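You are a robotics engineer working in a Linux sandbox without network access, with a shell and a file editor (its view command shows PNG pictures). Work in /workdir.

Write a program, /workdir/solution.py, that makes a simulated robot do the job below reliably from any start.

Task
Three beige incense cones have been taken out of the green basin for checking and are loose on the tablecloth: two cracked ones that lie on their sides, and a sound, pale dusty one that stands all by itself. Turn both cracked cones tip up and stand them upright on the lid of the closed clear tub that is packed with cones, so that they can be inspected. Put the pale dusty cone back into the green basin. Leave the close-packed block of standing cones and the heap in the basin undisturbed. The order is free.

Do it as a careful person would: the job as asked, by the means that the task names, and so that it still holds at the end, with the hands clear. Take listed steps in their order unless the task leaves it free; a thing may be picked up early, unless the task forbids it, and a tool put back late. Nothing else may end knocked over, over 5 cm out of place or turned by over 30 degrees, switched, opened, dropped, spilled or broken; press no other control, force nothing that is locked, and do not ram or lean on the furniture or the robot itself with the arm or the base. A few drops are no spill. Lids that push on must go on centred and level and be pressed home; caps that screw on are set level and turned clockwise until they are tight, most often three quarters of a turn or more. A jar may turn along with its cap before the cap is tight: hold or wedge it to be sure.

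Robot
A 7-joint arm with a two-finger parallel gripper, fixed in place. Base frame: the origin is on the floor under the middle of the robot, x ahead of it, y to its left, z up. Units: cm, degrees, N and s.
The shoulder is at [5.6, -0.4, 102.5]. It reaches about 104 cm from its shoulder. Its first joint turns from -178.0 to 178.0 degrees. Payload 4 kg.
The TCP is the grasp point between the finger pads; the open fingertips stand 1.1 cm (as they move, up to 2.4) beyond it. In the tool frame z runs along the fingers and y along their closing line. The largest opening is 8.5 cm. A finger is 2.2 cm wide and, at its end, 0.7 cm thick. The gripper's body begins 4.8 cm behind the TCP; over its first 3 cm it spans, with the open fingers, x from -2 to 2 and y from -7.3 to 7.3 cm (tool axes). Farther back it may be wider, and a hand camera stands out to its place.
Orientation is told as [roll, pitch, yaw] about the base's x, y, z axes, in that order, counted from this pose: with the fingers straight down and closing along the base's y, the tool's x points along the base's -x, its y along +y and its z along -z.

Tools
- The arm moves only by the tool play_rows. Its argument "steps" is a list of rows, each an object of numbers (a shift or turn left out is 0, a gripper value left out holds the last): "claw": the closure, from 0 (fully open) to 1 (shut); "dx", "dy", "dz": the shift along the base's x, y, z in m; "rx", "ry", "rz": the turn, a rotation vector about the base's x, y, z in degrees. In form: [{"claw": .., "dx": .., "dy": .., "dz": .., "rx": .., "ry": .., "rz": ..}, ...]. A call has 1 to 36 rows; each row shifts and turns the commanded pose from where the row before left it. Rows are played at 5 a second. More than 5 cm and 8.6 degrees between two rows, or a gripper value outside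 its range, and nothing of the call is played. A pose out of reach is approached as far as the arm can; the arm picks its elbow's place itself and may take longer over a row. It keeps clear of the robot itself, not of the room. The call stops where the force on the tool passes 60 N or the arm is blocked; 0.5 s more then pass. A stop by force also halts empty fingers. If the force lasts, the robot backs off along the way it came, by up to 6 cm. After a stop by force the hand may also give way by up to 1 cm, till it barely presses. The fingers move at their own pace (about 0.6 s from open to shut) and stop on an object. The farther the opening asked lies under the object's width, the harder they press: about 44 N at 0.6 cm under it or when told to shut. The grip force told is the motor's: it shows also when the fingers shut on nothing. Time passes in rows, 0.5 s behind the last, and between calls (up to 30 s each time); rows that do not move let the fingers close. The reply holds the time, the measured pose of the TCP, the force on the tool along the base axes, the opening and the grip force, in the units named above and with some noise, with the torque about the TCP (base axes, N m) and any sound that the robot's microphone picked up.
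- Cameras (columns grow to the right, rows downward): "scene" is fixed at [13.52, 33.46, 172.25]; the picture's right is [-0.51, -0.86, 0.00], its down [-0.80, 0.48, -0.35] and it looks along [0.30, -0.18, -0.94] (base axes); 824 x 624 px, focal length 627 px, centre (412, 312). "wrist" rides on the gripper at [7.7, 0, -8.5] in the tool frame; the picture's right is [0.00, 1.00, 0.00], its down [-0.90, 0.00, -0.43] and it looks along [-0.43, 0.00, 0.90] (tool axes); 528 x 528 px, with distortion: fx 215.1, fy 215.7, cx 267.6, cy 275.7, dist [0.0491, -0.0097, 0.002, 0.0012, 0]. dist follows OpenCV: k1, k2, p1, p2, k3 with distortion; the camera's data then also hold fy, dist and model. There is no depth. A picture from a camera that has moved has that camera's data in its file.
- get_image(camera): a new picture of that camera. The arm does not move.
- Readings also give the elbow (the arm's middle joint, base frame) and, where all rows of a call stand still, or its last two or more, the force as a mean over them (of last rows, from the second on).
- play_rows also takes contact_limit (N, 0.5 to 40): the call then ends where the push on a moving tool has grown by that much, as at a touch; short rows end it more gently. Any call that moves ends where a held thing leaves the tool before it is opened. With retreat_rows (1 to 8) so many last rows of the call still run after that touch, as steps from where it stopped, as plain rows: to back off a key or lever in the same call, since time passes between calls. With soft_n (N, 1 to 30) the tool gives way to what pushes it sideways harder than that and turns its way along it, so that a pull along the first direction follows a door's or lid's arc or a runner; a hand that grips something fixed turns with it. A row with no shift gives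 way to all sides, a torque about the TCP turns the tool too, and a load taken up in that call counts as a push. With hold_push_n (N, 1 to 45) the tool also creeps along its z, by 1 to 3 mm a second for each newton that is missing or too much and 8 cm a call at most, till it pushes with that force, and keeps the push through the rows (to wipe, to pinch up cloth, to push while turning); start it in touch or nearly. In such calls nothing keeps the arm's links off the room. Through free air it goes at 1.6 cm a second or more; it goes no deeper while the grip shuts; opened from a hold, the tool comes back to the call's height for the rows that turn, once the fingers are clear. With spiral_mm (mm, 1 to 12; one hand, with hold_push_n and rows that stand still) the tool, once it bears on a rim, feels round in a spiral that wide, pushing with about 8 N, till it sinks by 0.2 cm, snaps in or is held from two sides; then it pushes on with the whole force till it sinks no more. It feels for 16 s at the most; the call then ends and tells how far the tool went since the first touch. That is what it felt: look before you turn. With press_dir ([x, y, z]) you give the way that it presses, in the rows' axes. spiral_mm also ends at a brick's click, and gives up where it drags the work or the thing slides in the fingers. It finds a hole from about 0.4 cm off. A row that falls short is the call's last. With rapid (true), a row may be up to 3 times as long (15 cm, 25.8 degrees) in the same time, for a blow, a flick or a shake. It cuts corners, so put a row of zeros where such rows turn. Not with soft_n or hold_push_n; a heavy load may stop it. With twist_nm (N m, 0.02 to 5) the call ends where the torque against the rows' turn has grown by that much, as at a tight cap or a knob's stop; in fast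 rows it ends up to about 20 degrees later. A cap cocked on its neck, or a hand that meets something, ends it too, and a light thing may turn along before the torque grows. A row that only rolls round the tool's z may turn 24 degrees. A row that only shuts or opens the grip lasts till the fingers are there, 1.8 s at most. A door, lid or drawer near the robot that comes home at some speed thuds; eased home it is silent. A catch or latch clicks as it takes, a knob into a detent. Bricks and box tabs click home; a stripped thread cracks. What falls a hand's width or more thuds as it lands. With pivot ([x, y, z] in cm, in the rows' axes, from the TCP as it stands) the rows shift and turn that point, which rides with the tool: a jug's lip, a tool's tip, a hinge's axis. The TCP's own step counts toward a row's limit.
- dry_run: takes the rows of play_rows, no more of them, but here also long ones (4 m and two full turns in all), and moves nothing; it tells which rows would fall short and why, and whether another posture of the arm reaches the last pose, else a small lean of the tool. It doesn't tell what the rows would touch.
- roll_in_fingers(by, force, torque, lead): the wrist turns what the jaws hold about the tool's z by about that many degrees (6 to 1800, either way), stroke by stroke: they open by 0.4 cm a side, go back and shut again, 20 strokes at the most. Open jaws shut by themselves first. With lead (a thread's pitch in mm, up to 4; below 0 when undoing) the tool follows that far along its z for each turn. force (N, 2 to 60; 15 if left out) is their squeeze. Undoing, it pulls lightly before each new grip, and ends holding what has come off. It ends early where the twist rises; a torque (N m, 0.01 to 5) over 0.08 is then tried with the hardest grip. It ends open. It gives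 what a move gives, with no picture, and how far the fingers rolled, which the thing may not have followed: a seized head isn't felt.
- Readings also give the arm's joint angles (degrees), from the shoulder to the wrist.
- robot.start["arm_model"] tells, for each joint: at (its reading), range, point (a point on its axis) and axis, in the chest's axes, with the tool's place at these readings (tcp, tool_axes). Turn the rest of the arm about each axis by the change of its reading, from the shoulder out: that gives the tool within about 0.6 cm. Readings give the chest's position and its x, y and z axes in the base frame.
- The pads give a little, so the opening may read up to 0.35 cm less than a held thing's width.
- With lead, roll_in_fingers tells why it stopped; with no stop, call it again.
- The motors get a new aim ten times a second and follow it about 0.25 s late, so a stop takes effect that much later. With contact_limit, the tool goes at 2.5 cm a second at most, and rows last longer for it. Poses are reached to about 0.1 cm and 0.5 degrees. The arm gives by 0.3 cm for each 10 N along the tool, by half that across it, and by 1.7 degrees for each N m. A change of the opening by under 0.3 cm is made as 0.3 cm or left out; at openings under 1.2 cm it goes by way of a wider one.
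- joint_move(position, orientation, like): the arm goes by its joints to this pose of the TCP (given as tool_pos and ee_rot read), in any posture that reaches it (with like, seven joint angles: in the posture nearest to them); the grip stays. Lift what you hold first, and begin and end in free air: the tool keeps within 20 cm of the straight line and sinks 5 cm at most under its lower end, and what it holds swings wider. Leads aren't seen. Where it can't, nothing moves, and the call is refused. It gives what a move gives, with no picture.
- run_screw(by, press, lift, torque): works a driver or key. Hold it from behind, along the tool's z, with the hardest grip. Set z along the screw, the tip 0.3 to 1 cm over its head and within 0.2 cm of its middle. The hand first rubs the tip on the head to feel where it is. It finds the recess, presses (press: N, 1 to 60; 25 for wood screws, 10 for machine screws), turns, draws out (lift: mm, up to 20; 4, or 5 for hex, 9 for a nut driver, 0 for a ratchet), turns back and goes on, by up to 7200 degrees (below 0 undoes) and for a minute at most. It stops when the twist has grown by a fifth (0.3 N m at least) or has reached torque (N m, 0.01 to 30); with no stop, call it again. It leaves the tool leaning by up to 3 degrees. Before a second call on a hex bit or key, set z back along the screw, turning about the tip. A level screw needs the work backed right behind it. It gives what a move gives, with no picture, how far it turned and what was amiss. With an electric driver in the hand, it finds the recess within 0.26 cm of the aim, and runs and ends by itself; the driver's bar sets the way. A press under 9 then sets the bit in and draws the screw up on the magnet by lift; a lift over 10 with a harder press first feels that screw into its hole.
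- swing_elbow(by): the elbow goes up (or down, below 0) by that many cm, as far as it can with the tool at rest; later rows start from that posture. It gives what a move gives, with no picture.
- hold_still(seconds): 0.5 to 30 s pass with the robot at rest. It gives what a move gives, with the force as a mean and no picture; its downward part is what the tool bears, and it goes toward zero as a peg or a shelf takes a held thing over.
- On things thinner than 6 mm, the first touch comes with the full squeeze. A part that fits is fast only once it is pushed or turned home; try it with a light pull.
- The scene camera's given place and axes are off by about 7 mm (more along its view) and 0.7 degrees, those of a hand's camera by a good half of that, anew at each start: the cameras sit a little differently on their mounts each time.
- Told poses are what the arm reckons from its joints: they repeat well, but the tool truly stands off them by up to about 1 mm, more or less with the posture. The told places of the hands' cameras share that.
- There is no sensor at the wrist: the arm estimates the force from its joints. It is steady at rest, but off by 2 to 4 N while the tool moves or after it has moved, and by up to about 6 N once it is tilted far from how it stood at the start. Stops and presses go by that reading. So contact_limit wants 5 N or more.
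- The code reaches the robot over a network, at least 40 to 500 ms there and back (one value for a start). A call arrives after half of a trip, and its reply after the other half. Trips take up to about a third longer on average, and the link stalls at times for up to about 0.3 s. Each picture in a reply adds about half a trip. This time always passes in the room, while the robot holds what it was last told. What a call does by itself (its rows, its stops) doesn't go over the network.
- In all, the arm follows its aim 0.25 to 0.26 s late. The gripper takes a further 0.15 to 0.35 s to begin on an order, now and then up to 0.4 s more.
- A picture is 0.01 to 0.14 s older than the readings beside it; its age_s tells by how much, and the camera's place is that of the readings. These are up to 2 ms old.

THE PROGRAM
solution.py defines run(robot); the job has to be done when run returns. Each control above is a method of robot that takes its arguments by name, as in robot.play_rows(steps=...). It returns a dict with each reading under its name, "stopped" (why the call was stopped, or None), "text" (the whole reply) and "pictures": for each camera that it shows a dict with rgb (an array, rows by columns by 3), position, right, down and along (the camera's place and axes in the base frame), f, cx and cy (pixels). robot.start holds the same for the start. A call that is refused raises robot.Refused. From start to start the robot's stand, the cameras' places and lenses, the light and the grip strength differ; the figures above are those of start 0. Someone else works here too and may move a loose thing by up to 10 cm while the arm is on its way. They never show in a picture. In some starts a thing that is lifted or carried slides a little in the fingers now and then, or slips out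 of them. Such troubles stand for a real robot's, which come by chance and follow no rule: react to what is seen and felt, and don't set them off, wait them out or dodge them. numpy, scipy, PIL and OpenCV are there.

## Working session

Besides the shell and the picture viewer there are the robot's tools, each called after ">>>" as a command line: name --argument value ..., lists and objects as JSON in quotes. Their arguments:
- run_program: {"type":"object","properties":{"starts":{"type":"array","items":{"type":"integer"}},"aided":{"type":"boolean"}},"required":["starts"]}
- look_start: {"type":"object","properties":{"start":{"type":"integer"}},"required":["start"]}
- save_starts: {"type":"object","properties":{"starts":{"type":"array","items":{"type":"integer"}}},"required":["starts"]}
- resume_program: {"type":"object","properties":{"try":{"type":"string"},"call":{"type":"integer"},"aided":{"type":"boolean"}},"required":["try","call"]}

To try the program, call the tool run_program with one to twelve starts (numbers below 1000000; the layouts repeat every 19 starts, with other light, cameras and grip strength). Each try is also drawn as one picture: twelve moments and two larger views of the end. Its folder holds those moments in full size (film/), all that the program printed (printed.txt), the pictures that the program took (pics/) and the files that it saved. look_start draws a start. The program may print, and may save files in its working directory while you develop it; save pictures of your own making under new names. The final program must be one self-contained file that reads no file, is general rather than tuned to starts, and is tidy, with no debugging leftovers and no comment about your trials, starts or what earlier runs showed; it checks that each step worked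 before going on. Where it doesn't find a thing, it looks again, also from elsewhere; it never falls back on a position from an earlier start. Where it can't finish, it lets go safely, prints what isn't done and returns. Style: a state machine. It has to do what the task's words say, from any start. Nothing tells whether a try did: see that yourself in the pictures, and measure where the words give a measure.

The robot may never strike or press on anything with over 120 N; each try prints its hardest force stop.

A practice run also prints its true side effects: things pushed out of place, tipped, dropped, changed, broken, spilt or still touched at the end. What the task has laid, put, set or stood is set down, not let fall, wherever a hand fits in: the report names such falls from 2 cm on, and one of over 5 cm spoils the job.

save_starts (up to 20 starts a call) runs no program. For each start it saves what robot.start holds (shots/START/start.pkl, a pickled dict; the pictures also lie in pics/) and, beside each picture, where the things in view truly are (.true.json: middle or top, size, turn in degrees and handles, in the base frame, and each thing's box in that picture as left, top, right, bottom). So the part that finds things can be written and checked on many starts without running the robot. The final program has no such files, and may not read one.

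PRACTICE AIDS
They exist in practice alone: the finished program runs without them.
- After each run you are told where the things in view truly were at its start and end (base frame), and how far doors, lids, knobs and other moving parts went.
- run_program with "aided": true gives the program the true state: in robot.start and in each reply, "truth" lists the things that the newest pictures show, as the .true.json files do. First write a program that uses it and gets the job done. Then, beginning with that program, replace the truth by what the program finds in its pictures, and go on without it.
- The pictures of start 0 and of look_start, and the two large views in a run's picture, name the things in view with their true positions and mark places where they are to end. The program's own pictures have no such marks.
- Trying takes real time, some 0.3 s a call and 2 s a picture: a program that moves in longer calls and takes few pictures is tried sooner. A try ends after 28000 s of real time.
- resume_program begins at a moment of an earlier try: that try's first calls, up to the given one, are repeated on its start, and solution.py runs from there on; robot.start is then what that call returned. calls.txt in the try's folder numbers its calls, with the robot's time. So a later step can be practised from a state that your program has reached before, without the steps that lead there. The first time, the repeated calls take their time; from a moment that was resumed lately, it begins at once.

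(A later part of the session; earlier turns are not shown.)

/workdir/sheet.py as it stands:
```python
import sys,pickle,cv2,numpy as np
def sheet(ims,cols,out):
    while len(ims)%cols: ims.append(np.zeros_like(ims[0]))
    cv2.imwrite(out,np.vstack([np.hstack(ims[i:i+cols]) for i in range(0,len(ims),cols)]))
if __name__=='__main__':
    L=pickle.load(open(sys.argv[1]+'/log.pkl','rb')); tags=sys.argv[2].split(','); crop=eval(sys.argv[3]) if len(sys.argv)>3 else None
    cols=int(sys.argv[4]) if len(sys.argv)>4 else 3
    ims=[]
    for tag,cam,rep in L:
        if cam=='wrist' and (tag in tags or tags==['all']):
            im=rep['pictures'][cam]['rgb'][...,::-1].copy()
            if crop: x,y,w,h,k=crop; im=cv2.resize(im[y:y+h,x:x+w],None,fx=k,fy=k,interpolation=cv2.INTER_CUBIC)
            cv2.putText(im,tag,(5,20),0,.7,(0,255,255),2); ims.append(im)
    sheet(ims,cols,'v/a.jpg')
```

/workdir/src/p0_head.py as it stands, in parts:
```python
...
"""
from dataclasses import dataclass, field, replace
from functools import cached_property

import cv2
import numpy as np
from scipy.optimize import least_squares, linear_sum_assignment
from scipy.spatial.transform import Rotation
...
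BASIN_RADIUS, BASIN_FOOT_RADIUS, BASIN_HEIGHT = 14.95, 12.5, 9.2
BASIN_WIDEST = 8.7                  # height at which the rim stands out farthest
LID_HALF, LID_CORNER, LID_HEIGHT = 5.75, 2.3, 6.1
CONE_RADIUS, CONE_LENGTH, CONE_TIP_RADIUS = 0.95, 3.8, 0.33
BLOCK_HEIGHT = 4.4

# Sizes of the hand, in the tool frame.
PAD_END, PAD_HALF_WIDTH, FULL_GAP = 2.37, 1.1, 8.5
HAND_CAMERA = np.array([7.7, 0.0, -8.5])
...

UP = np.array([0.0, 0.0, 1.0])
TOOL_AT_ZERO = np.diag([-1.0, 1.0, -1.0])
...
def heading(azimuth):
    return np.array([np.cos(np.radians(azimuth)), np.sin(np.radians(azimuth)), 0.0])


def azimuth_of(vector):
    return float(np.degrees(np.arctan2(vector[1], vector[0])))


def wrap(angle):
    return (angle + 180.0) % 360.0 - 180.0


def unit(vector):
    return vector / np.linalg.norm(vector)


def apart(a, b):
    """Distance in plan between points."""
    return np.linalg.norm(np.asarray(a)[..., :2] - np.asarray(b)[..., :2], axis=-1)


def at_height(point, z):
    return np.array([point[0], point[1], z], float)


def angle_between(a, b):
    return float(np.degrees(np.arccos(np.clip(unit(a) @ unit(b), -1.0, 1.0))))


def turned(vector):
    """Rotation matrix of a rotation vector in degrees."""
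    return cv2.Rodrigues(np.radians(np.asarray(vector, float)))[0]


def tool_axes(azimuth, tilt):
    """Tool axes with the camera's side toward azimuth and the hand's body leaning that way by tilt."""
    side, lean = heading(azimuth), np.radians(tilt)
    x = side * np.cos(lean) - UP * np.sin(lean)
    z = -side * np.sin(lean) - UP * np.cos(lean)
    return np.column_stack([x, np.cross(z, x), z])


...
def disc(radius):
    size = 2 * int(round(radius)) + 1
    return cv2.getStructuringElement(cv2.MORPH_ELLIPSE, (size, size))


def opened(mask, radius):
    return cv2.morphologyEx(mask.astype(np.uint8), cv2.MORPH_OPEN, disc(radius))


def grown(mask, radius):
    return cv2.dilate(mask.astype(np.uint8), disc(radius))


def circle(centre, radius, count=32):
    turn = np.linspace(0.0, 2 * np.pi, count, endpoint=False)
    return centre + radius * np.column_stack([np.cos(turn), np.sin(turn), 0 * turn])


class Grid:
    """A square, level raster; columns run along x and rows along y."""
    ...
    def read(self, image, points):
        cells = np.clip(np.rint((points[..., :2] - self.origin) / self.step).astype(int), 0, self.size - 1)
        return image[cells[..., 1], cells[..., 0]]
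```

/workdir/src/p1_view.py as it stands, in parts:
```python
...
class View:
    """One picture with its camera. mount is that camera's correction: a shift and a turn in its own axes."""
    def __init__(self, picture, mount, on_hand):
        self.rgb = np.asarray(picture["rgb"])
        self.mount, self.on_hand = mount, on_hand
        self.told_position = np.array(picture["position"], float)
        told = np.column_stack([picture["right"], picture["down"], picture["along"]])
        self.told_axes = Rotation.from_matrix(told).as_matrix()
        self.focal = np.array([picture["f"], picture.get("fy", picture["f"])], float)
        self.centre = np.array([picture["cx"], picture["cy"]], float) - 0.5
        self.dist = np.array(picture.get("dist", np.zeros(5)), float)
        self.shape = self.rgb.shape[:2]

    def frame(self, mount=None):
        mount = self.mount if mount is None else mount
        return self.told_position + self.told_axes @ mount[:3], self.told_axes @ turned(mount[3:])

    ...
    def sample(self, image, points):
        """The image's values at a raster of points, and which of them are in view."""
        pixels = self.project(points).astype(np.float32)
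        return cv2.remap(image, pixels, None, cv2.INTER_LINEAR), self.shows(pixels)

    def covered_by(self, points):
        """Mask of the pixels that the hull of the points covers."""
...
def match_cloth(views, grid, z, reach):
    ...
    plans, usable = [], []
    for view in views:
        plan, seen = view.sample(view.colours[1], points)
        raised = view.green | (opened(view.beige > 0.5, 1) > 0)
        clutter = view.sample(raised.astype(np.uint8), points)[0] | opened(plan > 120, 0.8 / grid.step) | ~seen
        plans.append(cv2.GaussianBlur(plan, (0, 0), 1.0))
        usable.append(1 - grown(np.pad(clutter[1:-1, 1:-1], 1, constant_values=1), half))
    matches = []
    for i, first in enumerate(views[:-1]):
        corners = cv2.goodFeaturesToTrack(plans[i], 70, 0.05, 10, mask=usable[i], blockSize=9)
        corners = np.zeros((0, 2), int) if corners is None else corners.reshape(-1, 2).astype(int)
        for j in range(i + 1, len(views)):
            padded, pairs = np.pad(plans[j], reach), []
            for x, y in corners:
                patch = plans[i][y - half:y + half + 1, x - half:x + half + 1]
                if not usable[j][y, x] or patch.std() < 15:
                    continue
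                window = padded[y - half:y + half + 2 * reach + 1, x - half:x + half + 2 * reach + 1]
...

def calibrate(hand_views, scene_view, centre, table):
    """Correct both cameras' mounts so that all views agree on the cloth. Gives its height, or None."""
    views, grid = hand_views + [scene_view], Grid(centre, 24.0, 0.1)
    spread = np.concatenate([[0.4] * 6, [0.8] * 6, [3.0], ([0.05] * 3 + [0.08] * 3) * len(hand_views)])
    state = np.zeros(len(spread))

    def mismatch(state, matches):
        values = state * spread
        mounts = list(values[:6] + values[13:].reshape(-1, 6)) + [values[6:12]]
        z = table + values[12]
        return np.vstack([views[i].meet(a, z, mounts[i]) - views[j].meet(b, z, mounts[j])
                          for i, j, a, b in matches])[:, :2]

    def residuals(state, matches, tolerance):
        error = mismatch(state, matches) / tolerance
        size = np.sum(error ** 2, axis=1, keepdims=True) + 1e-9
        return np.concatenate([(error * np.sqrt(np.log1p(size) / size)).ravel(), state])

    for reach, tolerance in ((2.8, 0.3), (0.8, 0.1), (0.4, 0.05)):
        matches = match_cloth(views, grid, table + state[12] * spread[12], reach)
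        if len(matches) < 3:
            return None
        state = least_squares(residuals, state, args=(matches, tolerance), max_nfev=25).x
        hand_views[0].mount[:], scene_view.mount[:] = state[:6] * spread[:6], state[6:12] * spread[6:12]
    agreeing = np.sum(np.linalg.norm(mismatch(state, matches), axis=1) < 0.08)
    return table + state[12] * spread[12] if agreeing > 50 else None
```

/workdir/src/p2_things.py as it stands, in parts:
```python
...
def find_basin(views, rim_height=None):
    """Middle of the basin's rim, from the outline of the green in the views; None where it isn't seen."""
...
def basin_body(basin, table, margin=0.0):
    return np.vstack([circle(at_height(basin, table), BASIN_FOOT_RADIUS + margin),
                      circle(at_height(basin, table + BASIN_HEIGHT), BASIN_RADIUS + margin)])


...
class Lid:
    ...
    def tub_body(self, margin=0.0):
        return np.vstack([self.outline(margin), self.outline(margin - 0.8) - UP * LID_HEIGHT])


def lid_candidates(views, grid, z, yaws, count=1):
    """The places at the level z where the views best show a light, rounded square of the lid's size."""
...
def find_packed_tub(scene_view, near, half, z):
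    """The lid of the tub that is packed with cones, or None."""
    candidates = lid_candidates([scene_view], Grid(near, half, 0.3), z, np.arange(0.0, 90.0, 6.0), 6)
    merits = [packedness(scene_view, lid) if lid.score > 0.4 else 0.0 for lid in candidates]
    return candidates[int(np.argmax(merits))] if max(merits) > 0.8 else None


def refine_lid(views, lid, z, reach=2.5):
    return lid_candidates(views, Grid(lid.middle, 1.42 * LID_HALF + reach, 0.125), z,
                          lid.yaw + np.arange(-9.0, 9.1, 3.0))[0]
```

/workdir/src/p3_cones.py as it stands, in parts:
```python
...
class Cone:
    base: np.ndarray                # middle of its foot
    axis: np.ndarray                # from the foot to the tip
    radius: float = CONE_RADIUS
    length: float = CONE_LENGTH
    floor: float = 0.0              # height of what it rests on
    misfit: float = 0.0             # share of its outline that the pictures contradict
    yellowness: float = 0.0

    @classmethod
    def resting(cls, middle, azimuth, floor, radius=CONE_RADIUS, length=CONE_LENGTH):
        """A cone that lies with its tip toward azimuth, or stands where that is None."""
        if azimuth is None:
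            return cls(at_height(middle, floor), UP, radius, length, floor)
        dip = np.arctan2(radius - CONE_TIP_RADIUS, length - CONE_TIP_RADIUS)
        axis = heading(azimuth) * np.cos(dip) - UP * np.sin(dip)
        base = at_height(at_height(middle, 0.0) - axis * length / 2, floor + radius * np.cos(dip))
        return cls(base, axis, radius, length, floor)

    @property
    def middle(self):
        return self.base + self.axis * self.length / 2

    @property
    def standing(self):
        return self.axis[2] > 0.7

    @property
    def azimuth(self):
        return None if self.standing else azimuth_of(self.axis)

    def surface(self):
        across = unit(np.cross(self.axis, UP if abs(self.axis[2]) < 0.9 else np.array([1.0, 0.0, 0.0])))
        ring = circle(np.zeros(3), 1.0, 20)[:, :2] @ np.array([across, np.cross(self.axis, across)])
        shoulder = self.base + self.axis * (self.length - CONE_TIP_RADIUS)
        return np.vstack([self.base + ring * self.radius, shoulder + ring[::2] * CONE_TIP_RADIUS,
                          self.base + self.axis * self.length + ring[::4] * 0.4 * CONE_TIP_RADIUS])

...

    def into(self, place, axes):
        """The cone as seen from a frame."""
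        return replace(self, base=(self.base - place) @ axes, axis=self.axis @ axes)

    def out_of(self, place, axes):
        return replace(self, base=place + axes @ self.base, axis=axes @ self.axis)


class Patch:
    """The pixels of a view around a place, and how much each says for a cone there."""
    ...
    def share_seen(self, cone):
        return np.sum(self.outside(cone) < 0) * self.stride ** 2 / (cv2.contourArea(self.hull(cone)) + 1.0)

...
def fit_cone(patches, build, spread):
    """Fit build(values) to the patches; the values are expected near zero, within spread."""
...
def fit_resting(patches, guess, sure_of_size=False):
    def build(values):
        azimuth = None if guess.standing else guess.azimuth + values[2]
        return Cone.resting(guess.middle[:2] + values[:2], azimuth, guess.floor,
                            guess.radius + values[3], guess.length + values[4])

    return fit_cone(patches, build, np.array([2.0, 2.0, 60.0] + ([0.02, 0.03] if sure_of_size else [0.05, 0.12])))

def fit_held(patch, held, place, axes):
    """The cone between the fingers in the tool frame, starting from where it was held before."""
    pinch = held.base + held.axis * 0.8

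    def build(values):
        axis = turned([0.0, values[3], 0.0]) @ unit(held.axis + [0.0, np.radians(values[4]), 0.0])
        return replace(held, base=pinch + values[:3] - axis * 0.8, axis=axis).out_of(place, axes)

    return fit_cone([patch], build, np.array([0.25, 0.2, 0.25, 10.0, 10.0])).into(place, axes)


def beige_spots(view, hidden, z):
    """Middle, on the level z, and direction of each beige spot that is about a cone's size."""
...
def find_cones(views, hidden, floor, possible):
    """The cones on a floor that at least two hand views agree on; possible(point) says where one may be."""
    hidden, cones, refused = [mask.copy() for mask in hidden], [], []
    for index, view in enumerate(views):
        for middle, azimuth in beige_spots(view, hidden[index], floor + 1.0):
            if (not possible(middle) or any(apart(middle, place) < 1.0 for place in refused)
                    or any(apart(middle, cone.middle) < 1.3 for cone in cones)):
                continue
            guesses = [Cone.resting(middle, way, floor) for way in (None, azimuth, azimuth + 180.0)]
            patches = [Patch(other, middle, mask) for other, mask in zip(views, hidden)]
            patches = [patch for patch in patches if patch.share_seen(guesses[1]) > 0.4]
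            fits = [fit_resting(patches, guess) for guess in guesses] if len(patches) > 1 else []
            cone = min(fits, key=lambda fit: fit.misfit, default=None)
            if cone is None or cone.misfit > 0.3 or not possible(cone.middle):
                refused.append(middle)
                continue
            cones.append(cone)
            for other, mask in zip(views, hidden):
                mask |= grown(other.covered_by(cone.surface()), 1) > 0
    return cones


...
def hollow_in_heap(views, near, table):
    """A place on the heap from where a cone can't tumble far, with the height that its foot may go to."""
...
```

View /workdir/v/a.jpg

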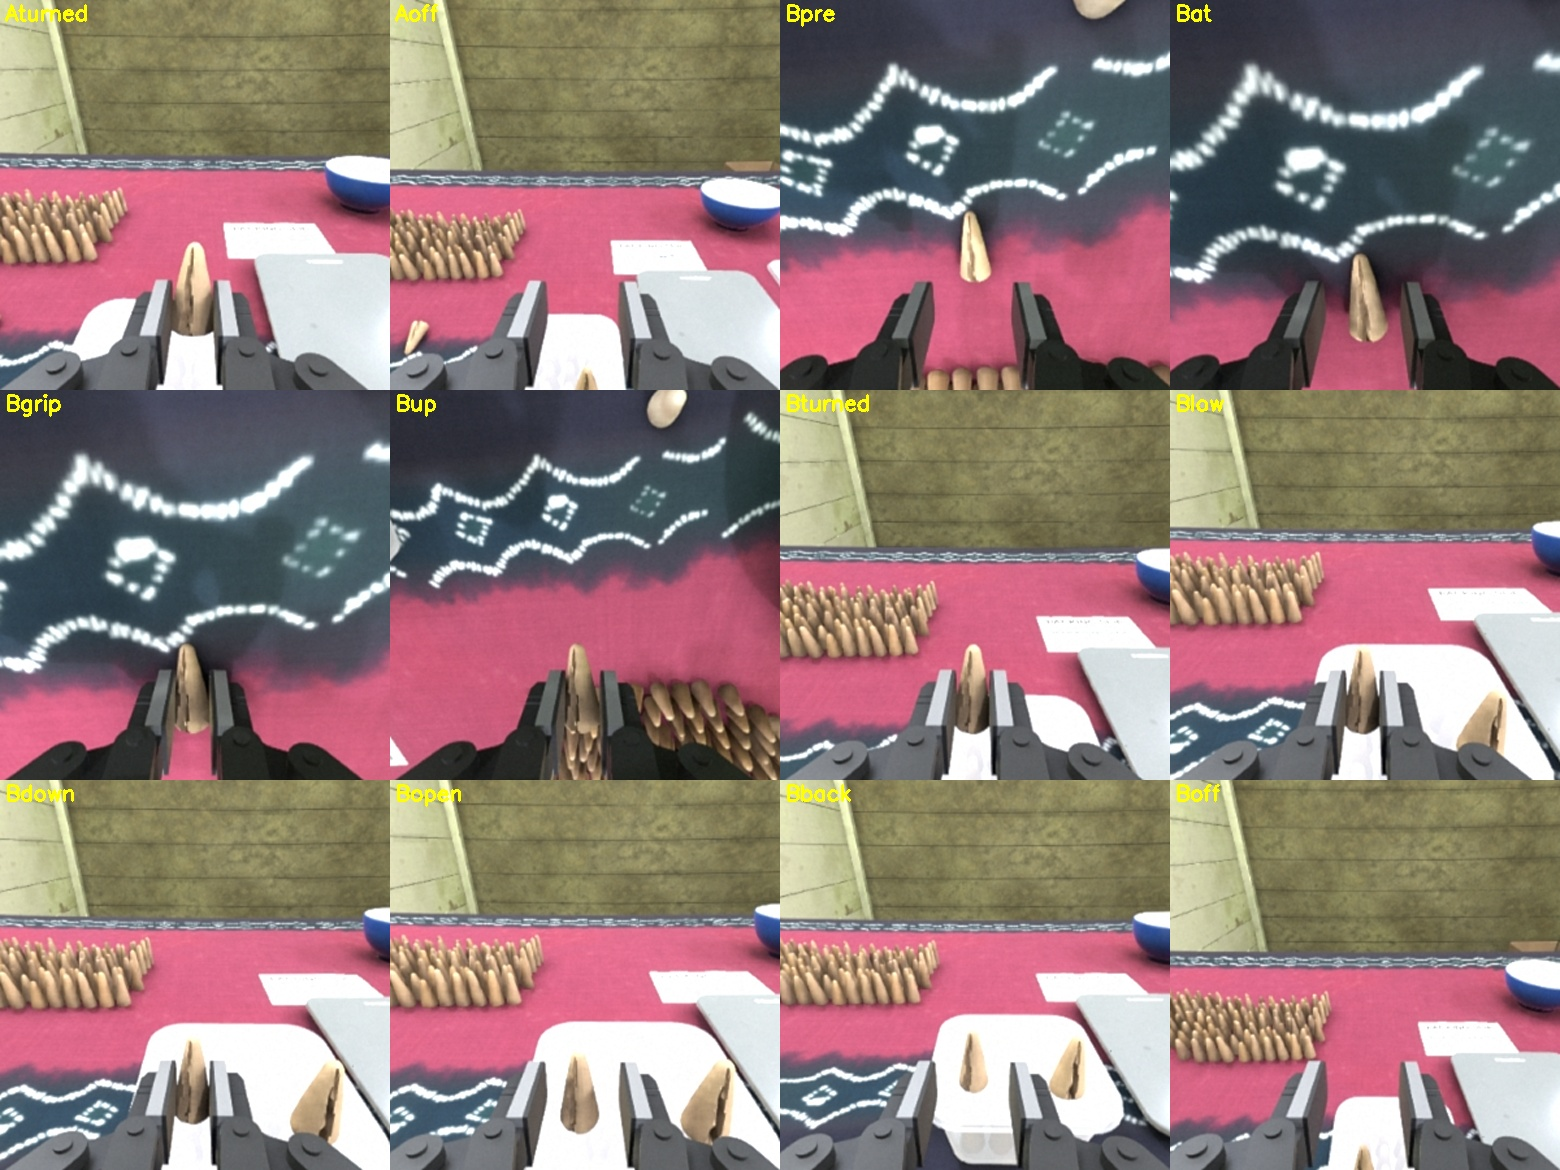

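View /workdir/runs/003_start0/film.png

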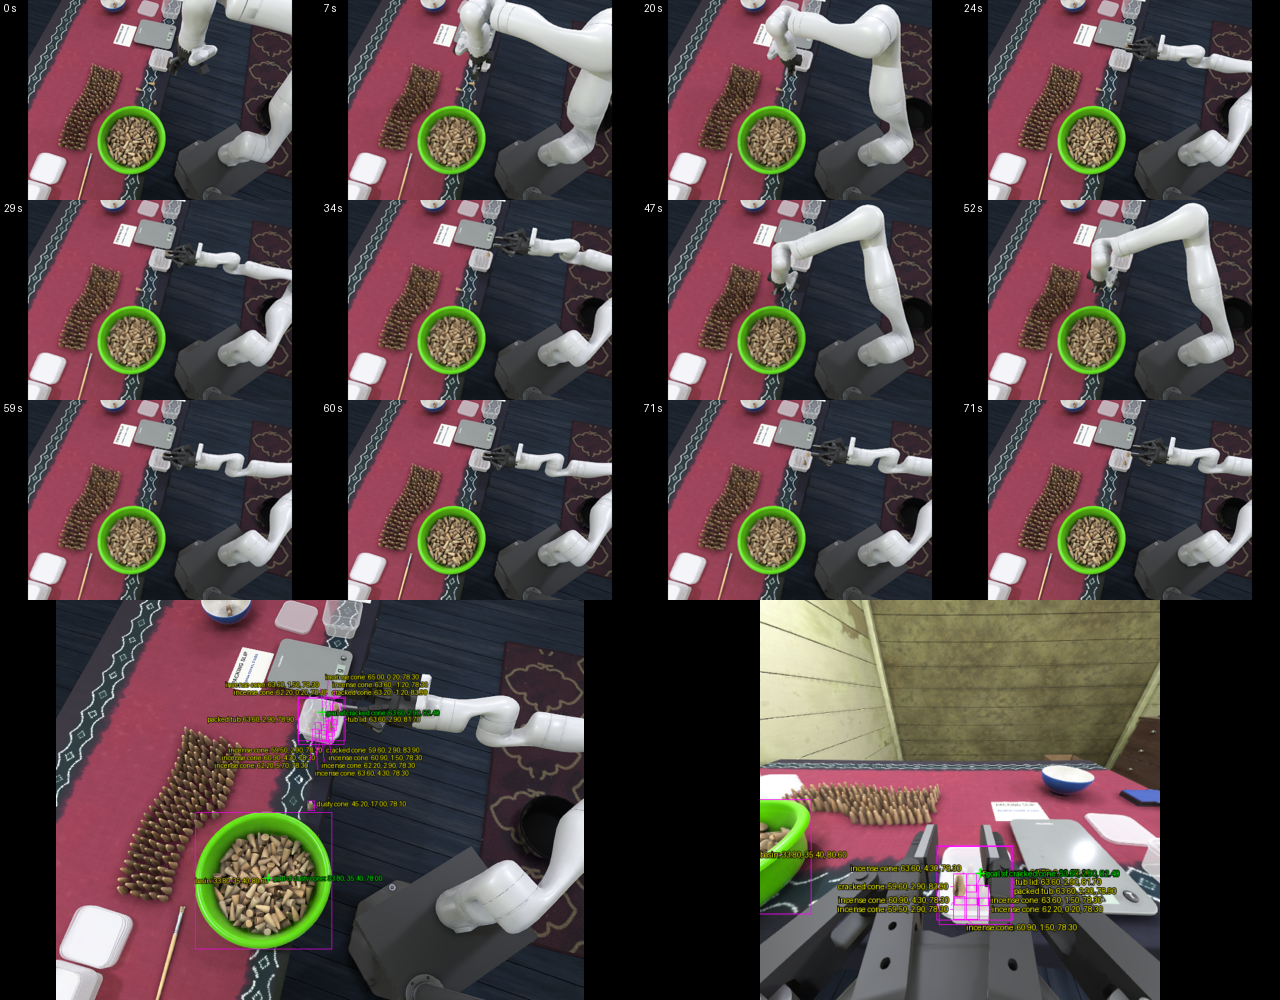

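```bash
cd /workdir && python3 - <<'EOF'
import re
p='src/p0_head.py'; s=open(p).read()
s=s.replace('''from dataclasses import dataclass, field, replace
from functools import cached_property
''','''from dataclasses import dataclass, replace
from enum import Enum, auto
from functools import cached_property
from itertools import product
''').replace("import least_squares, linear_sum_assignment","import least_squares")
s=s.replace('''BLOCK_HEIGHT = 4.4
''','''BLOCK_HEIGHT, HEAP_HEIGHT = 4.4, 4.0
CLOTH_BORDER = 11.0                 # from the red field of the cloth to the table's edge
''')
s=s.replace('''UP = np.array([0.0, 0.0, 1.0])''','''HOVER = 4.5                         # the hand checks its aim from this far back
MAX_LEAN = 22.0                     # a cone that is let go leaning less than this rights itself
MAX_ROUNDS = 16                     # of looking and acting

UP = np.array([0.0, 0.0, 1.0])''')
s=s.replace('''def circle(centre''','''def closed(mask, radius):
    return cv2.morphologyEx(mask.astype(np.uint8), cv2.MORPH_CLOSE, disc(radius))


def circle(centre''')
s=s.replace('''        return image[cells[..., 1], cells[..., 0]]
''','''        return image[cells[..., 1], cells[..., 0]]

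    def outside(self, mask):
        """Distance of each cell from the mask, negative within it."""
        outer, inner = (cv2.distanceTransform(part.astype(np.uint8), cv2.DIST_L2, 5) for part in (mask == 0, mask))
        return self.step * (np.minimum(outer, self.size) - np.minimum(inner, self.size))


@dataclass
class Pose:
    place: np.ndarray               # of the TCP
    azimuth: float                  # of the camera's side; not wrapped, so that it tells the way to turn
    tilt: float

    @property
    def axes(self):
        return tool_axes(self.azimuth, self.tilt)

    def raised(self, by):
        return replace(self, place=self.place + UP * by)

    def backed(self, by):
        return replace(self, place=self.place - self.axes[:, 2] * by)

    def way_to(self, goal, step, turn):
        """Poses from here to the goal, both included, no more than a step and a turn apart."""
        swing = np.array([goal.azimuth - self.azimuth, goal.tilt - self.tilt])
        count = int(np.ceil(max(np.linalg.norm(goal.place - self.place) / step, np.linalg.norm(swing) / turn, 1)))
        return [Pose(self.place + share * (goal.place - self.place), *([self.azimuth, self.tilt] + share * swing))
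                for share in np.linspace(0.0, 1.0, count + 1)]

    def carry(self, balls):
        """Balls of the tool frame in the base frame."""
        return np.column_stack([self.place + balls[:, :3] @ self.axes.T, balls[:, 3]])
''')
open(p,'w').write(s)

p='src/p1_view.py'; s=open(p).read()
s=s.replace('''        self.shape = self.rgb.shape[:2]
''','''        self.shape = self.rgb.shape[:2]
        self.fingers = np.zeros(self.shape, bool)       # the pixels that the hand itself hides
''')
s=s.replace('''    for i, first in enumerate(views[:-1]):
''','''    for i, first in enumerate(view for view in views if view.on_hand):
''')
s=s.replace('''def calibrate(hand_views, scene_view, centre, table):''','''def calibrate(hand_views, scene_views, centre, table):''')
s=s.replace("hand_views + [scene_view], Grid","hand_views + scene_views, Grid")
s=s.replace("+ [values[6:12]]\n","+ [values[6:12]] * len(scene_views)\n")
s=s.replace("hand_views[0].mount[:], scene_view.mount[:] = state[:6] * spread[:6], state[6:12] * spread[6:12]","hand_views[0].mount[:], scene_views[0].mount[:] = (state * spread)[:12].reshape(2, 6)")
open(p,'w').write(s)

p='src/p3_cones.py'; s=open(p).read()
s=s.replace('''    yellowness: float = 0.0

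    @classmethod''','''    yellowness: float = 0.0
    dusty: bool = False

    @classmethod''')
s=s.replace('''    def into(self, place, axes):
        """The cone as seen from a frame."""
        return replace(self, base=(self.base - place) @ axes, axis=self.axis @ axes)

    def out_of(self, place, axes):
        return replace(self, base=place + axes @ self.base, axis=axes @ self.axis)
''','''    def into(self, pose):
        """The cone in the tool frame of a pose."""
        return replace(self, base=(self.base - pose.place) @ pose.axes, axis=self.axis @ pose.axes)

    def out_of(self, pose):
        return replace(self, base=pose.place + pose.axes @ self.base, axis=pose.axes @ self.axis)
''')
s=s.replace("def fit_held(patch, held, place, axes):","def fit_held(view, held, pose):")
s=s.replace("axis=axis).out_of(place, axes)","axis=axis).out_of(pose)")
s=s.replace("    return fit_cone([patch], build, np.array([0.25, 0.2, 0.25, 10.0, 10.0])).into(place, axes)","    patch = Patch(view, held.out_of(pose).middle, view.fingers)\n    return fit_cone([patch], build, np.array([0.25, 0.2, 0.25, 10.0, 10.0])).into(pose)")
s=s.replace('''        return Cone.resting(guess.middle[:2] + values[:2], azimuth, guess.floor,
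                            guess.radius + values[3], guess.length + values[4])
''','''        cone = Cone.resting(guess.middle[:2] + values[:2], azimuth, guess.floor,
                            guess.radius + values[3], guess.length + values[4])
        return replace(cone, dusty=guess.dusty)
''')
s=s.replace('''            if cone is None or cone.misfit > 0.3 or not possible(cone.middle):''','''            if cone is None or not cone.credible or not possible(cone.middle):''')
s=s.replace('''    def surface(self):''','''    @property
    def credible(self):
        return self.misfit < 0.25 and self.yellowness > 0.022 and 0.65 < self.radius < 1.35 and 3.0 < self.length < 4.7

    def surface(self):''')
open(p,'w').write(s)
EOF
cat > src/p4_room.py <<'EOF'


# ---------------------------------------------------------------- the table as a whole

class Room:
    """What is known to be on the table, and the room that it leaves for the hand."""

    def __init__(self, table, basin, lid):
        self.table, self.basin, self.lid, self.cones = table, basin, lid, []
        self.grid = Grid(self.middle, 45.0, 0.25)
        self.from_edge = self.from_block = None     # rasters of distances in plan
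        self.block_body = np.zeros((0, 3))

    @property
    def along(self):
        """The direction from the basin to the tub."""
        return unit(at_height(self.lid.middle - self.basin, 0.0))

    @property
    def middle(self):
        """The middle of the cloth between the basin and the tub."""
        return at_height(self.lid.middle + self.basin + self.along * BASIN_RADIUS, 2 * self.table) / 2

    def draw_map(self, views):
        """Find the table's edge, and the block of standing cones on the cloth's red field."""
        grid, cells = self.grid, 1.0 / self.grid.step

        def plan(view, mask, height):
            values, seen = view.sample(mask.astype(np.uint8), grid.points(self.table + height))
            return values * seen

        bare = opened(sum(plan(view, view.red, 0.0) for view in views) > 0, 1.2 * cells)
        _, labels, stats, _ = cv2.connectedComponentsWithStats(bare)
        areas, field = stats[1:, cv2.CC_STAT_AREA], np.zeros_like(bare)
        largest = labels == 1 + np.argmax(areas) if len(areas) else apart(grid.points(0.0), self.middle) < 5.0
        cv2.fillConvexPoly(field, cv2.convexHull(cv2.findNonZero(largest.astype(np.uint8))), 1)
        self.from_edge = CLOTH_BORDER - grid.outside(field)

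        votes = 0
        for view in views:
            cones = (view.beige > 0.5) & (view.yellowness > 0.035) & ~view.green
            votes = votes + (closed(plan(view, cones, 0.3), 1.2 * cells) & closed(plan(view, cones, 3.5), 1.2 * cells))
        beside_basin = apart(grid.points(0.0), self.basin) > BASIN_FOOT_RADIUS
        block = opened((votes >= min(2, len(views))) & (field > bare) & beside_basin, 2.5 * cells)
        self.from_block = grid.outside(block)
        if block.any():
            corners = cv2.convexHull(cv2.findNonZero(grown(block, 0.8 * cells))).reshape(-1, 2)
            self.block_body = np.vstack([grid.place(corners, self.table + z) for z in (0.0, BLOCK_HEIGHT)])

    def follow_furniture(self, views):
        """Find the basin and the tub anew in hand views: either may have been moved."""
        z = self.table + LID_HEIGHT
        rough = lid_candidates(views, Grid(self.lid.middle, 20.0, 0.3), z, np.arange(0.0, 90.0, 6.0))[0]
        self.lid = refine_lid(views, rough, z)
        basin = find_basin(views, self.table + BASIN_WIDEST)
        if basin is not None:
            self.basin = at_height(basin, self.table + BASIN_WIDEST)

    def on_lid(self, point):
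        return self.lid.outside(point) < 0.3

    def on_cloth(self, point):
        return (self.grid.read(self.from_edge, point) > -1.5 and self.grid.read(self.from_block, point) > 1.0
                and apart(point, self.basin) > BASIN_FOOT_RADIUS and self.lid.outside(point) > 0.0
                and apart(point, self.middle) < 32.0)

    def hidden_in(self, view, cones=()):
        """Mask of the pixels where the view can't show a further cone on the cloth."""
        bodies = [basin_body(self.basin, self.table), self.lid.tub_body(0.3), self.block_body]
        masks = [view.covered_by(body) for body in bodies + [cone.surface() for cone in cones]]
        return view.fingers | (grown(np.any(masks, axis=0), 1) > 0)

    def cones_in(self, views):
        on_lid = find_cones(views, [view.fingers for view in views], self.lid.middle[2], self.on_lid)
        return on_lid + find_cones(views, [self.hidden_in(view, on_lid) for view in views], self.table, self.on_cloth)

    def clearances(self, balls):
        """How far each ball keeps from the nearest thing."""
        points = balls[..., :3]
        height, radial = points[..., 2] - self.table, apart(points, self.basin)

        def from_prism(outside, top):
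            return np.where((outside > 0) & (height > top), np.hypot(outside, height - top),
                            np.maximum(outside, height - top))

        wall = np.interp(height, [0.0, BASIN_WIDEST], [BASIN_FOOT_RADIUS, BASIN_RADIUS]) - 0.8
        distances = [height, from_prism(np.abs(radial - wall) - 1.1, BASIN_HEIGHT),
                     from_prism(radial - BASIN_FOOT_RADIUS, HEAP_HEIGHT),
                     from_prism(self.lid.outside(points) - 0.2, LID_HEIGHT),
                     from_prism(self.grid.read(self.from_block, points) - 0.6, BLOCK_HEIGHT)]
        distances += [np.linalg.norm(points - ball[:3], axis=-1) - ball[3]
                      for cone in self.cones for ball in cone.balls()]
        return np.min(distances, axis=0) - balls[..., 3]

    def clearance(self, poses, balls):
        return float(self.clearances(np.vstack([pose.carry(balls) for pose in poses])).min())

    def route(self, start, goal, balls, step, turn, margin):
        """Poses from above start to above goal, each just high enough to clear everything."""
        poses, lifts = start.way_to(goal, step, turn), np.arange(0.0, 16.0, 0.4)
        raised = np.array([pose.carry(balls) for pose in poses])[:, None] + lifts[:, None, None] * [0, 0, 1, 0]
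        tight = self.clearances(raised).min(axis=2) < margin
        needed = np.max(tight * (lifts + 0.4), axis=1)
        rows_off = np.maximum(np.abs(np.arange(len(poses)) - np.arange(len(poses))[:, None]) - 1, 0)
        return [pose.raised(lift) for pose, lift in zip(poses, np.max(needed - 1.3 * step * rows_off, axis=1))]

    def open_spot(self, start, goal):
        """A spot between two places that is well away from the table's edge and from everything on it."""
        points = self.grid.points(self.table)
        room = [np.full(points.shape[:2], 11.0), self.from_edge, self.from_block + 1.0,
                apart(points, self.basin) - BASIN_RADIUS + 3.0, self.lid.outside(points) + 3.0]
        room += [apart(points, cone.middle) + 4.0 for cone in self.cones]
        merit = np.min(room, axis=0) - 0.2 * apart(points, start) - 0.25 * apart(points, goal)
        return points[np.unravel_index(np.argmax(merit), merit.shape)]
EOF
cat > src/p5_hand.py <<'EOF'


# ---------------------------------------------------------------- the hand

class Dropped(Exception):
    """The cone has left the fingers."""


class Hindered(Exception):
    """The arm met something, or didn't get where it was sent."""


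def pad_end(gap):
    return PAD_END - 1.3 * (gap / FULL_GAP) ** 2.6


def hand_balls(gap, held=None):
    """Rows of x, y, z and radius that fill the hand and what it holds, in the tool frame."""
    inner, end = gap / 2, pad_end(gap)
    finger = [(x, inner + 0.38, end - back, 0.42) for x in (-0.7, 0.0, 0.7) for back in (0.42, 1.2, 2.0, 2.8)]
    finger += [(x, inner + 1.3, end - 4.4, 1.2) for x in (-0.6, 0.6)]
    finger += [(0.0, 0.6 * inner + 2.4, end - 6.6, 2.0), (0.0, 0.2 * inner + 4.4, -7.0, 2.1), (7.6, 3.0, -10.3, 2.2)]
    middle = [(0.0, 0.0, -6.9, 2.2), (7.6, 0.0, -10.3, 2.2)] + [(0.0, 0.0, z, 4.5) for z in (-11.5, -16.0, -21.0)]
    balls = np.vstack([finger, np.array(finger) * [1, -1, 1, 1], middle])
    return balls if held is None else np.vstack([balls, held.balls()])


class Hand:
    """The arm with its gripper and the two cameras."""

    def __init__(self, robot):
        self.robot = robot
        self.mounts = {"wrist": np.zeros(6), "scene": np.zeros(6)}
        self.shoulder = np.array(robot.start["chest position"]) + robot.start["arm_model"]["point"][0]
        self.held = None                # the cone between the fingers, in the tool frame
        self.note(robot.start, azimuth_of(np.array(robot.start["tool_pos"]) - self.shoulder) + 90.0)

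    def note(self, reply, azimuth):
        """Take in the readings of a reply; azimuth is roughly where the camera's side has been turned."""
        self.axes = Rotation.from_euler("xyz", reply["ee_rot"], degrees=True).as_matrix() @ TOOL_AT_ZERO
        self.pose = Pose(np.array(reply["tool_pos"], float), azimuth + wrap(azimuth_of(self.axes[:, 1]) + 90 - azimuth),
                         float(np.degrees(np.arctan2(-self.axes[2, 0], -self.axes[2, 2]))))
        self.gap, self.joints = reply["finger_gap"], reply["joint angles"]

    def bearing(self, point):
        """Azimuth of a point from the shoulder; the wrist turns about half a turn either way from it."""
        return azimuth_of(point - self.shoulder)

    def view(self, camera="wrist", reply=None):
        reply = reply or self.robot.get_image(camera=camera)
        view = View(reply["pictures"][camera], self.mounts[camera], camera == "wrist")
        if view.on_hand:
            inner, end = self.gap / 2 + 0.1, pad_end(self.gap)
            finger = np.array([(x, y, z) for x in (-PAD_HALF_WIDTH, PAD_HALF_WIDTH)
                               for y, z in ((inner, end), (inner + 0.8, end), (inner, -5.0), (inner + 6.0, -5.0))])
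            for part in (finger, finger * [1, -1, 1], np.array(list(product((-2, 2), (-7.3, 7.3), (-4.0, -6.0))))):
                view.fingers |= view.covered_by(self.pose.place + part @ self.axes.T)
        return view

    def rows_through(self, poses):
        rows, place, axes = [], self.pose.place, self.axes
        for pose in poses:
            turn = Rotation.from_matrix(pose.axes @ axes.T).as_rotvec(degrees=True)
            values = np.concatenate([(pose.place - place) / 100.0, turn])
            rows.append(dict(zip(("dx", "dy", "dz", "rx", "ry", "rz"), values.tolist())))
            place, axes = pose.place, pose.axes
        return rows

    def reaches(self, poses):
        way = [step for start, goal in zip([self.pose] + poses, poses) for step in start.way_to(goal, 30.0, 45.0)[1:]]
        try:
            return "every row is in reach" in self.robot.dry_run(steps=self.rows_through(way))["text"]
        except self.robot.Refused:
            return False

    def follow(self, poses, touch=None):
        """Go through the poses, a row each. With touch, stop at a push of so many N, and tell whether it came."""
        guard = {} if touch is None else {"contact_limit": touch}
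        for first in range(0, len(poses), 36):
            part = poses[first:first + 36]
            reply = self.robot.play_rows(steps=self.rows_through(part), **guard)
            self.note(reply, part[0].azimuth if reply["stopped"] else part[-1].azimuth)
            stopped = reply["stopped"] or ""
            if self.held is not None and ("left the tool" in stopped or self.gap < 0.4):
                raise Dropped()
            if touch is not None and "force on the tool changed" in stopped:
                return True
            if np.linalg.norm(self.pose.place - part[-1].place) > 0.8 or abs(self.pose.tilt - part[-1].tilt) > 4.0:
                raise Hindered(stopped or "the arm fell short")
        return False

    def move(self, goal, step=2.0, touch=None):
        return self.follow(self.pose.way_to(goal, step, 5.0)[1:], touch)

    def lower_onto(self, pose, slack):
        """Creep down to about a pose until something bears the hand. An early touch has to come twice."""
        for _ in range(4):
            before = self.pose.place[2]
            if not self.move(pose.raised(-slack), step=0.15, touch=5.0):
                return False
            if self.pose.place[2] < max(pose.place[2] + 0.3, -1.0) or before - self.pose.place[2] < 0.2:
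                return True
        return False

    def set_gap(self, gap):
        reply = self.robot.play_rows(steps=[{"claw": float(np.clip(1.0 - gap / FULL_GAP, 0.0, 1.0))}])
        self.note(reply, self.pose.azimuth)

    def let_go(self, by):
        self.held = None
        self.set_gap(self.gap + by)

    def take_posture(self, pose):
        """Go to a pose in free air with the elbow up and the wrist unwound."""
        bearing = self.bearing(pose.place)
        orientation = Rotation.from_matrix(pose.axes @ TOOL_AT_ZERO).as_euler("xyz", degrees=True)
        reply = self.robot.joint_move(position=pose.place.tolist(), orientation=orientation.tolist(),
                                      like=[bearing, 30.0, 0.0, 85.0, 0.0, 65.0, float(pose.azimuth - bearing)])
        self.note(reply, pose.azimuth)


@dataclass
class Grip:
    azimuth: float
    tilt: float
    gap: float
    serves: bool = True             # False where it will only do to fetch the cone out into the open

    def pose(self, cone):
        axes = tool_axes(self.azimuth, self.tilt)
        if cone.standing:
            return Pose(cone.base + UP * 1.7 - axes[:, 2] * (PAD_END - 0.3), self.azimuth, self.tilt)
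        # The pads' edge pinches the flanks a little way up from the foot, whose rim would be squeezed out.
        along = axes[:, 0] @ cone.axis
        aim = cone.base + cone.axis * 0.7 + np.sign(along) * PAD_HALF_WIDTH * axes[:, 0]
        if abs(along) < 0.5:
            aim = cone.middle
        z = cone.floor + 0.1 - PAD_END * axes[2, 2] + PAD_HALF_WIDTH * abs(axes[2, 0])
        return Pose(aim + axes[:, 2] * (z - aim[2]) / axes[2, 2], self.azimuth, self.tilt)


def grips_for(cone, bearing):
    """Ways to take a cone, the best first."""
    if cone.standing:
        return [Grip(bearing + turn, tilt, gap) for tilt, gap in ((0, 3.6), (0, 2.8), (15, 3.2), (28, 3.2))
                for turn in (-60, -30, -90, 0, 30, 60, 90, 120, -120, 150, -150)]
    # As turn from the tip, tilt, gap, and whether the cone can be stood up from there.
    ways = [(turn, tilt, gap, True) for turn in (0, 15, -15) for tilt in (5, -2) for gap in (3.8, 3.0)]
    ways += [(side + turn, lean * (1 if side else -1), 3.2, False)
             for lean in (0, 15, 30) for side in (180, 0) for turn in (0, 20, -20)]
    ways += [(side + turn, tilt, 5.4, False) for tilt in (0, 15, 30) for side in (90, -90) for turn in (0, 15, -15)]
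    grips = []
    for turn, tilt, gap, upright in ways:
        wound = wrap(cone.azimuth + turn - bearing)
        for winding in [wound] + [wound - 360.0 * np.sign(wound)] * (abs(wound) > 140.0):
            grips.append(Grip(bearing + winding, tilt, gap, upright or (cone.dusty and gap < 4.0)))
    return grips
EOF
cat > src/p6_job.py <<'EOF'


# ---------------------------------------------------------------- the job

class State(Enum):
    FIND = auto()                   # the basin and the tub, from afar
    SURVEY = auto()                 # the table from near by
    LOOK = auto()                   # where the cones are now
    SEARCH = auto()                 # for a cone that is missing
    CHOOSE = auto()                 # the next cone and the grip for it
    SCAN_HEAP = auto()
    APPROACH = auto()
    GRASP = auto()
    PUT_BACK = auto()               # the dusty cone, into the basin
    TURN_UP = auto()                # a cracked cone, on the way to the lid
    STAND = auto()
    LAY_ASIDE = auto()              # to take the cone anew
    RECOVER = auto()
    FINISH = auto()


class Job:
    """The state machine. Each state is the method of its name, and gives the next state."""

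    # Hand views, as the shift of the aim toward the tub, the turn from the arm's bearing, and the tilt.
    SURVEY_VIEWS = ((0.0, 120.0, 0.0), (7.0, 55.0, 14.0), (3.0, 30.0, -16.0), (-6.0, 5.0, 8.0), (0.0, -60.0, 0.0))
    LOOK_VIEWS = SURVEY_VIEWS[1:4]

    def __init__(self, robot):
        self.robot, self.hand = robot, Hand(robot)
        self.scene_views = [self.hand.view("scene", robot.start)]
        self.vantages = [replace(self.hand.pose, place=self.hand.pose.place + shift) for shift in
                         ([-4.0, -22.0, 4.0], [-4.0, 18.0, 4.0], [-16.0, -38.0, 4.0], [14.0, -30.0, 8.0])]
        self.room = None
        self.target = self.grip = None
        self.hollow = None              # where on the heap the dusty cone is to go
        self.in_basin = False           # whether it is there
        self.rounds = self.hindrances = 0
        self.searched = False

    def run(self):
        state = State.FIND
        while state is not None:
            try:
                state = getattr(self, state.name.lower())()
            except Dropped:
                print("The cone slipped out of the fingers; looking for it.")
                if self.hand.held.dusty and apart(self.hand.pose.place, self.room.basin) < BASIN_RADIUS + 2.0:
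                    self.in_basin = True
                self.hand.held, state = None, State.LOOK
            except (Hindered, self.robot.Refused) as reason:
                print(f"Hindered in {state.name}: {reason}")
                self.hindrances += 1
                state = State.RECOVER if self.hindrances < 6 else State.FINISH

    # ---- what the states share

    @property
    def mapped(self):
        return self.room is not None and self.room.from_block is not None

    @property
    def stood(self):
        return [cone for cone in self.room.cones if cone.standing and cone.floor > self.room.table and not cone.dusty]

    @property
    def missing(self):
        return 3 - self.in_basin - len(self.room.cones)

    def travel(self, goal):
        """Go to a pose over whatever is in the way: slowly and low with a cone, with a wide berth without."""
        hand = self.hand
        step, turn, margin = (3.0, 7.5, 2.5) if hand.held is None else (1.0, 5.0, 0.9)
        route = hand.pose.way_to(goal, step, turn)
        if self.mapped:
            route = self.room.route(hand.pose, goal, hand_balls(hand.gap, hand.held), step, turn, margin)
        if route[0].place[2] > hand.pose.place[2] + 0.05:
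            hand.move(route[0], step)
        hand.follow(route[1:])
        if route[-1].place[2] > goal.place[2] + 0.05:
            hand.move(goal, min(step, 2.0))

    def view_of(self, aim, turn, tilt, distance=27.0):
        pose = Pose(aim, self.hand.bearing(aim) + turn, tilt).backed(distance)
        self.travel(replace(pose, place=pose.place - pose.axes @ HAND_CAMERA))
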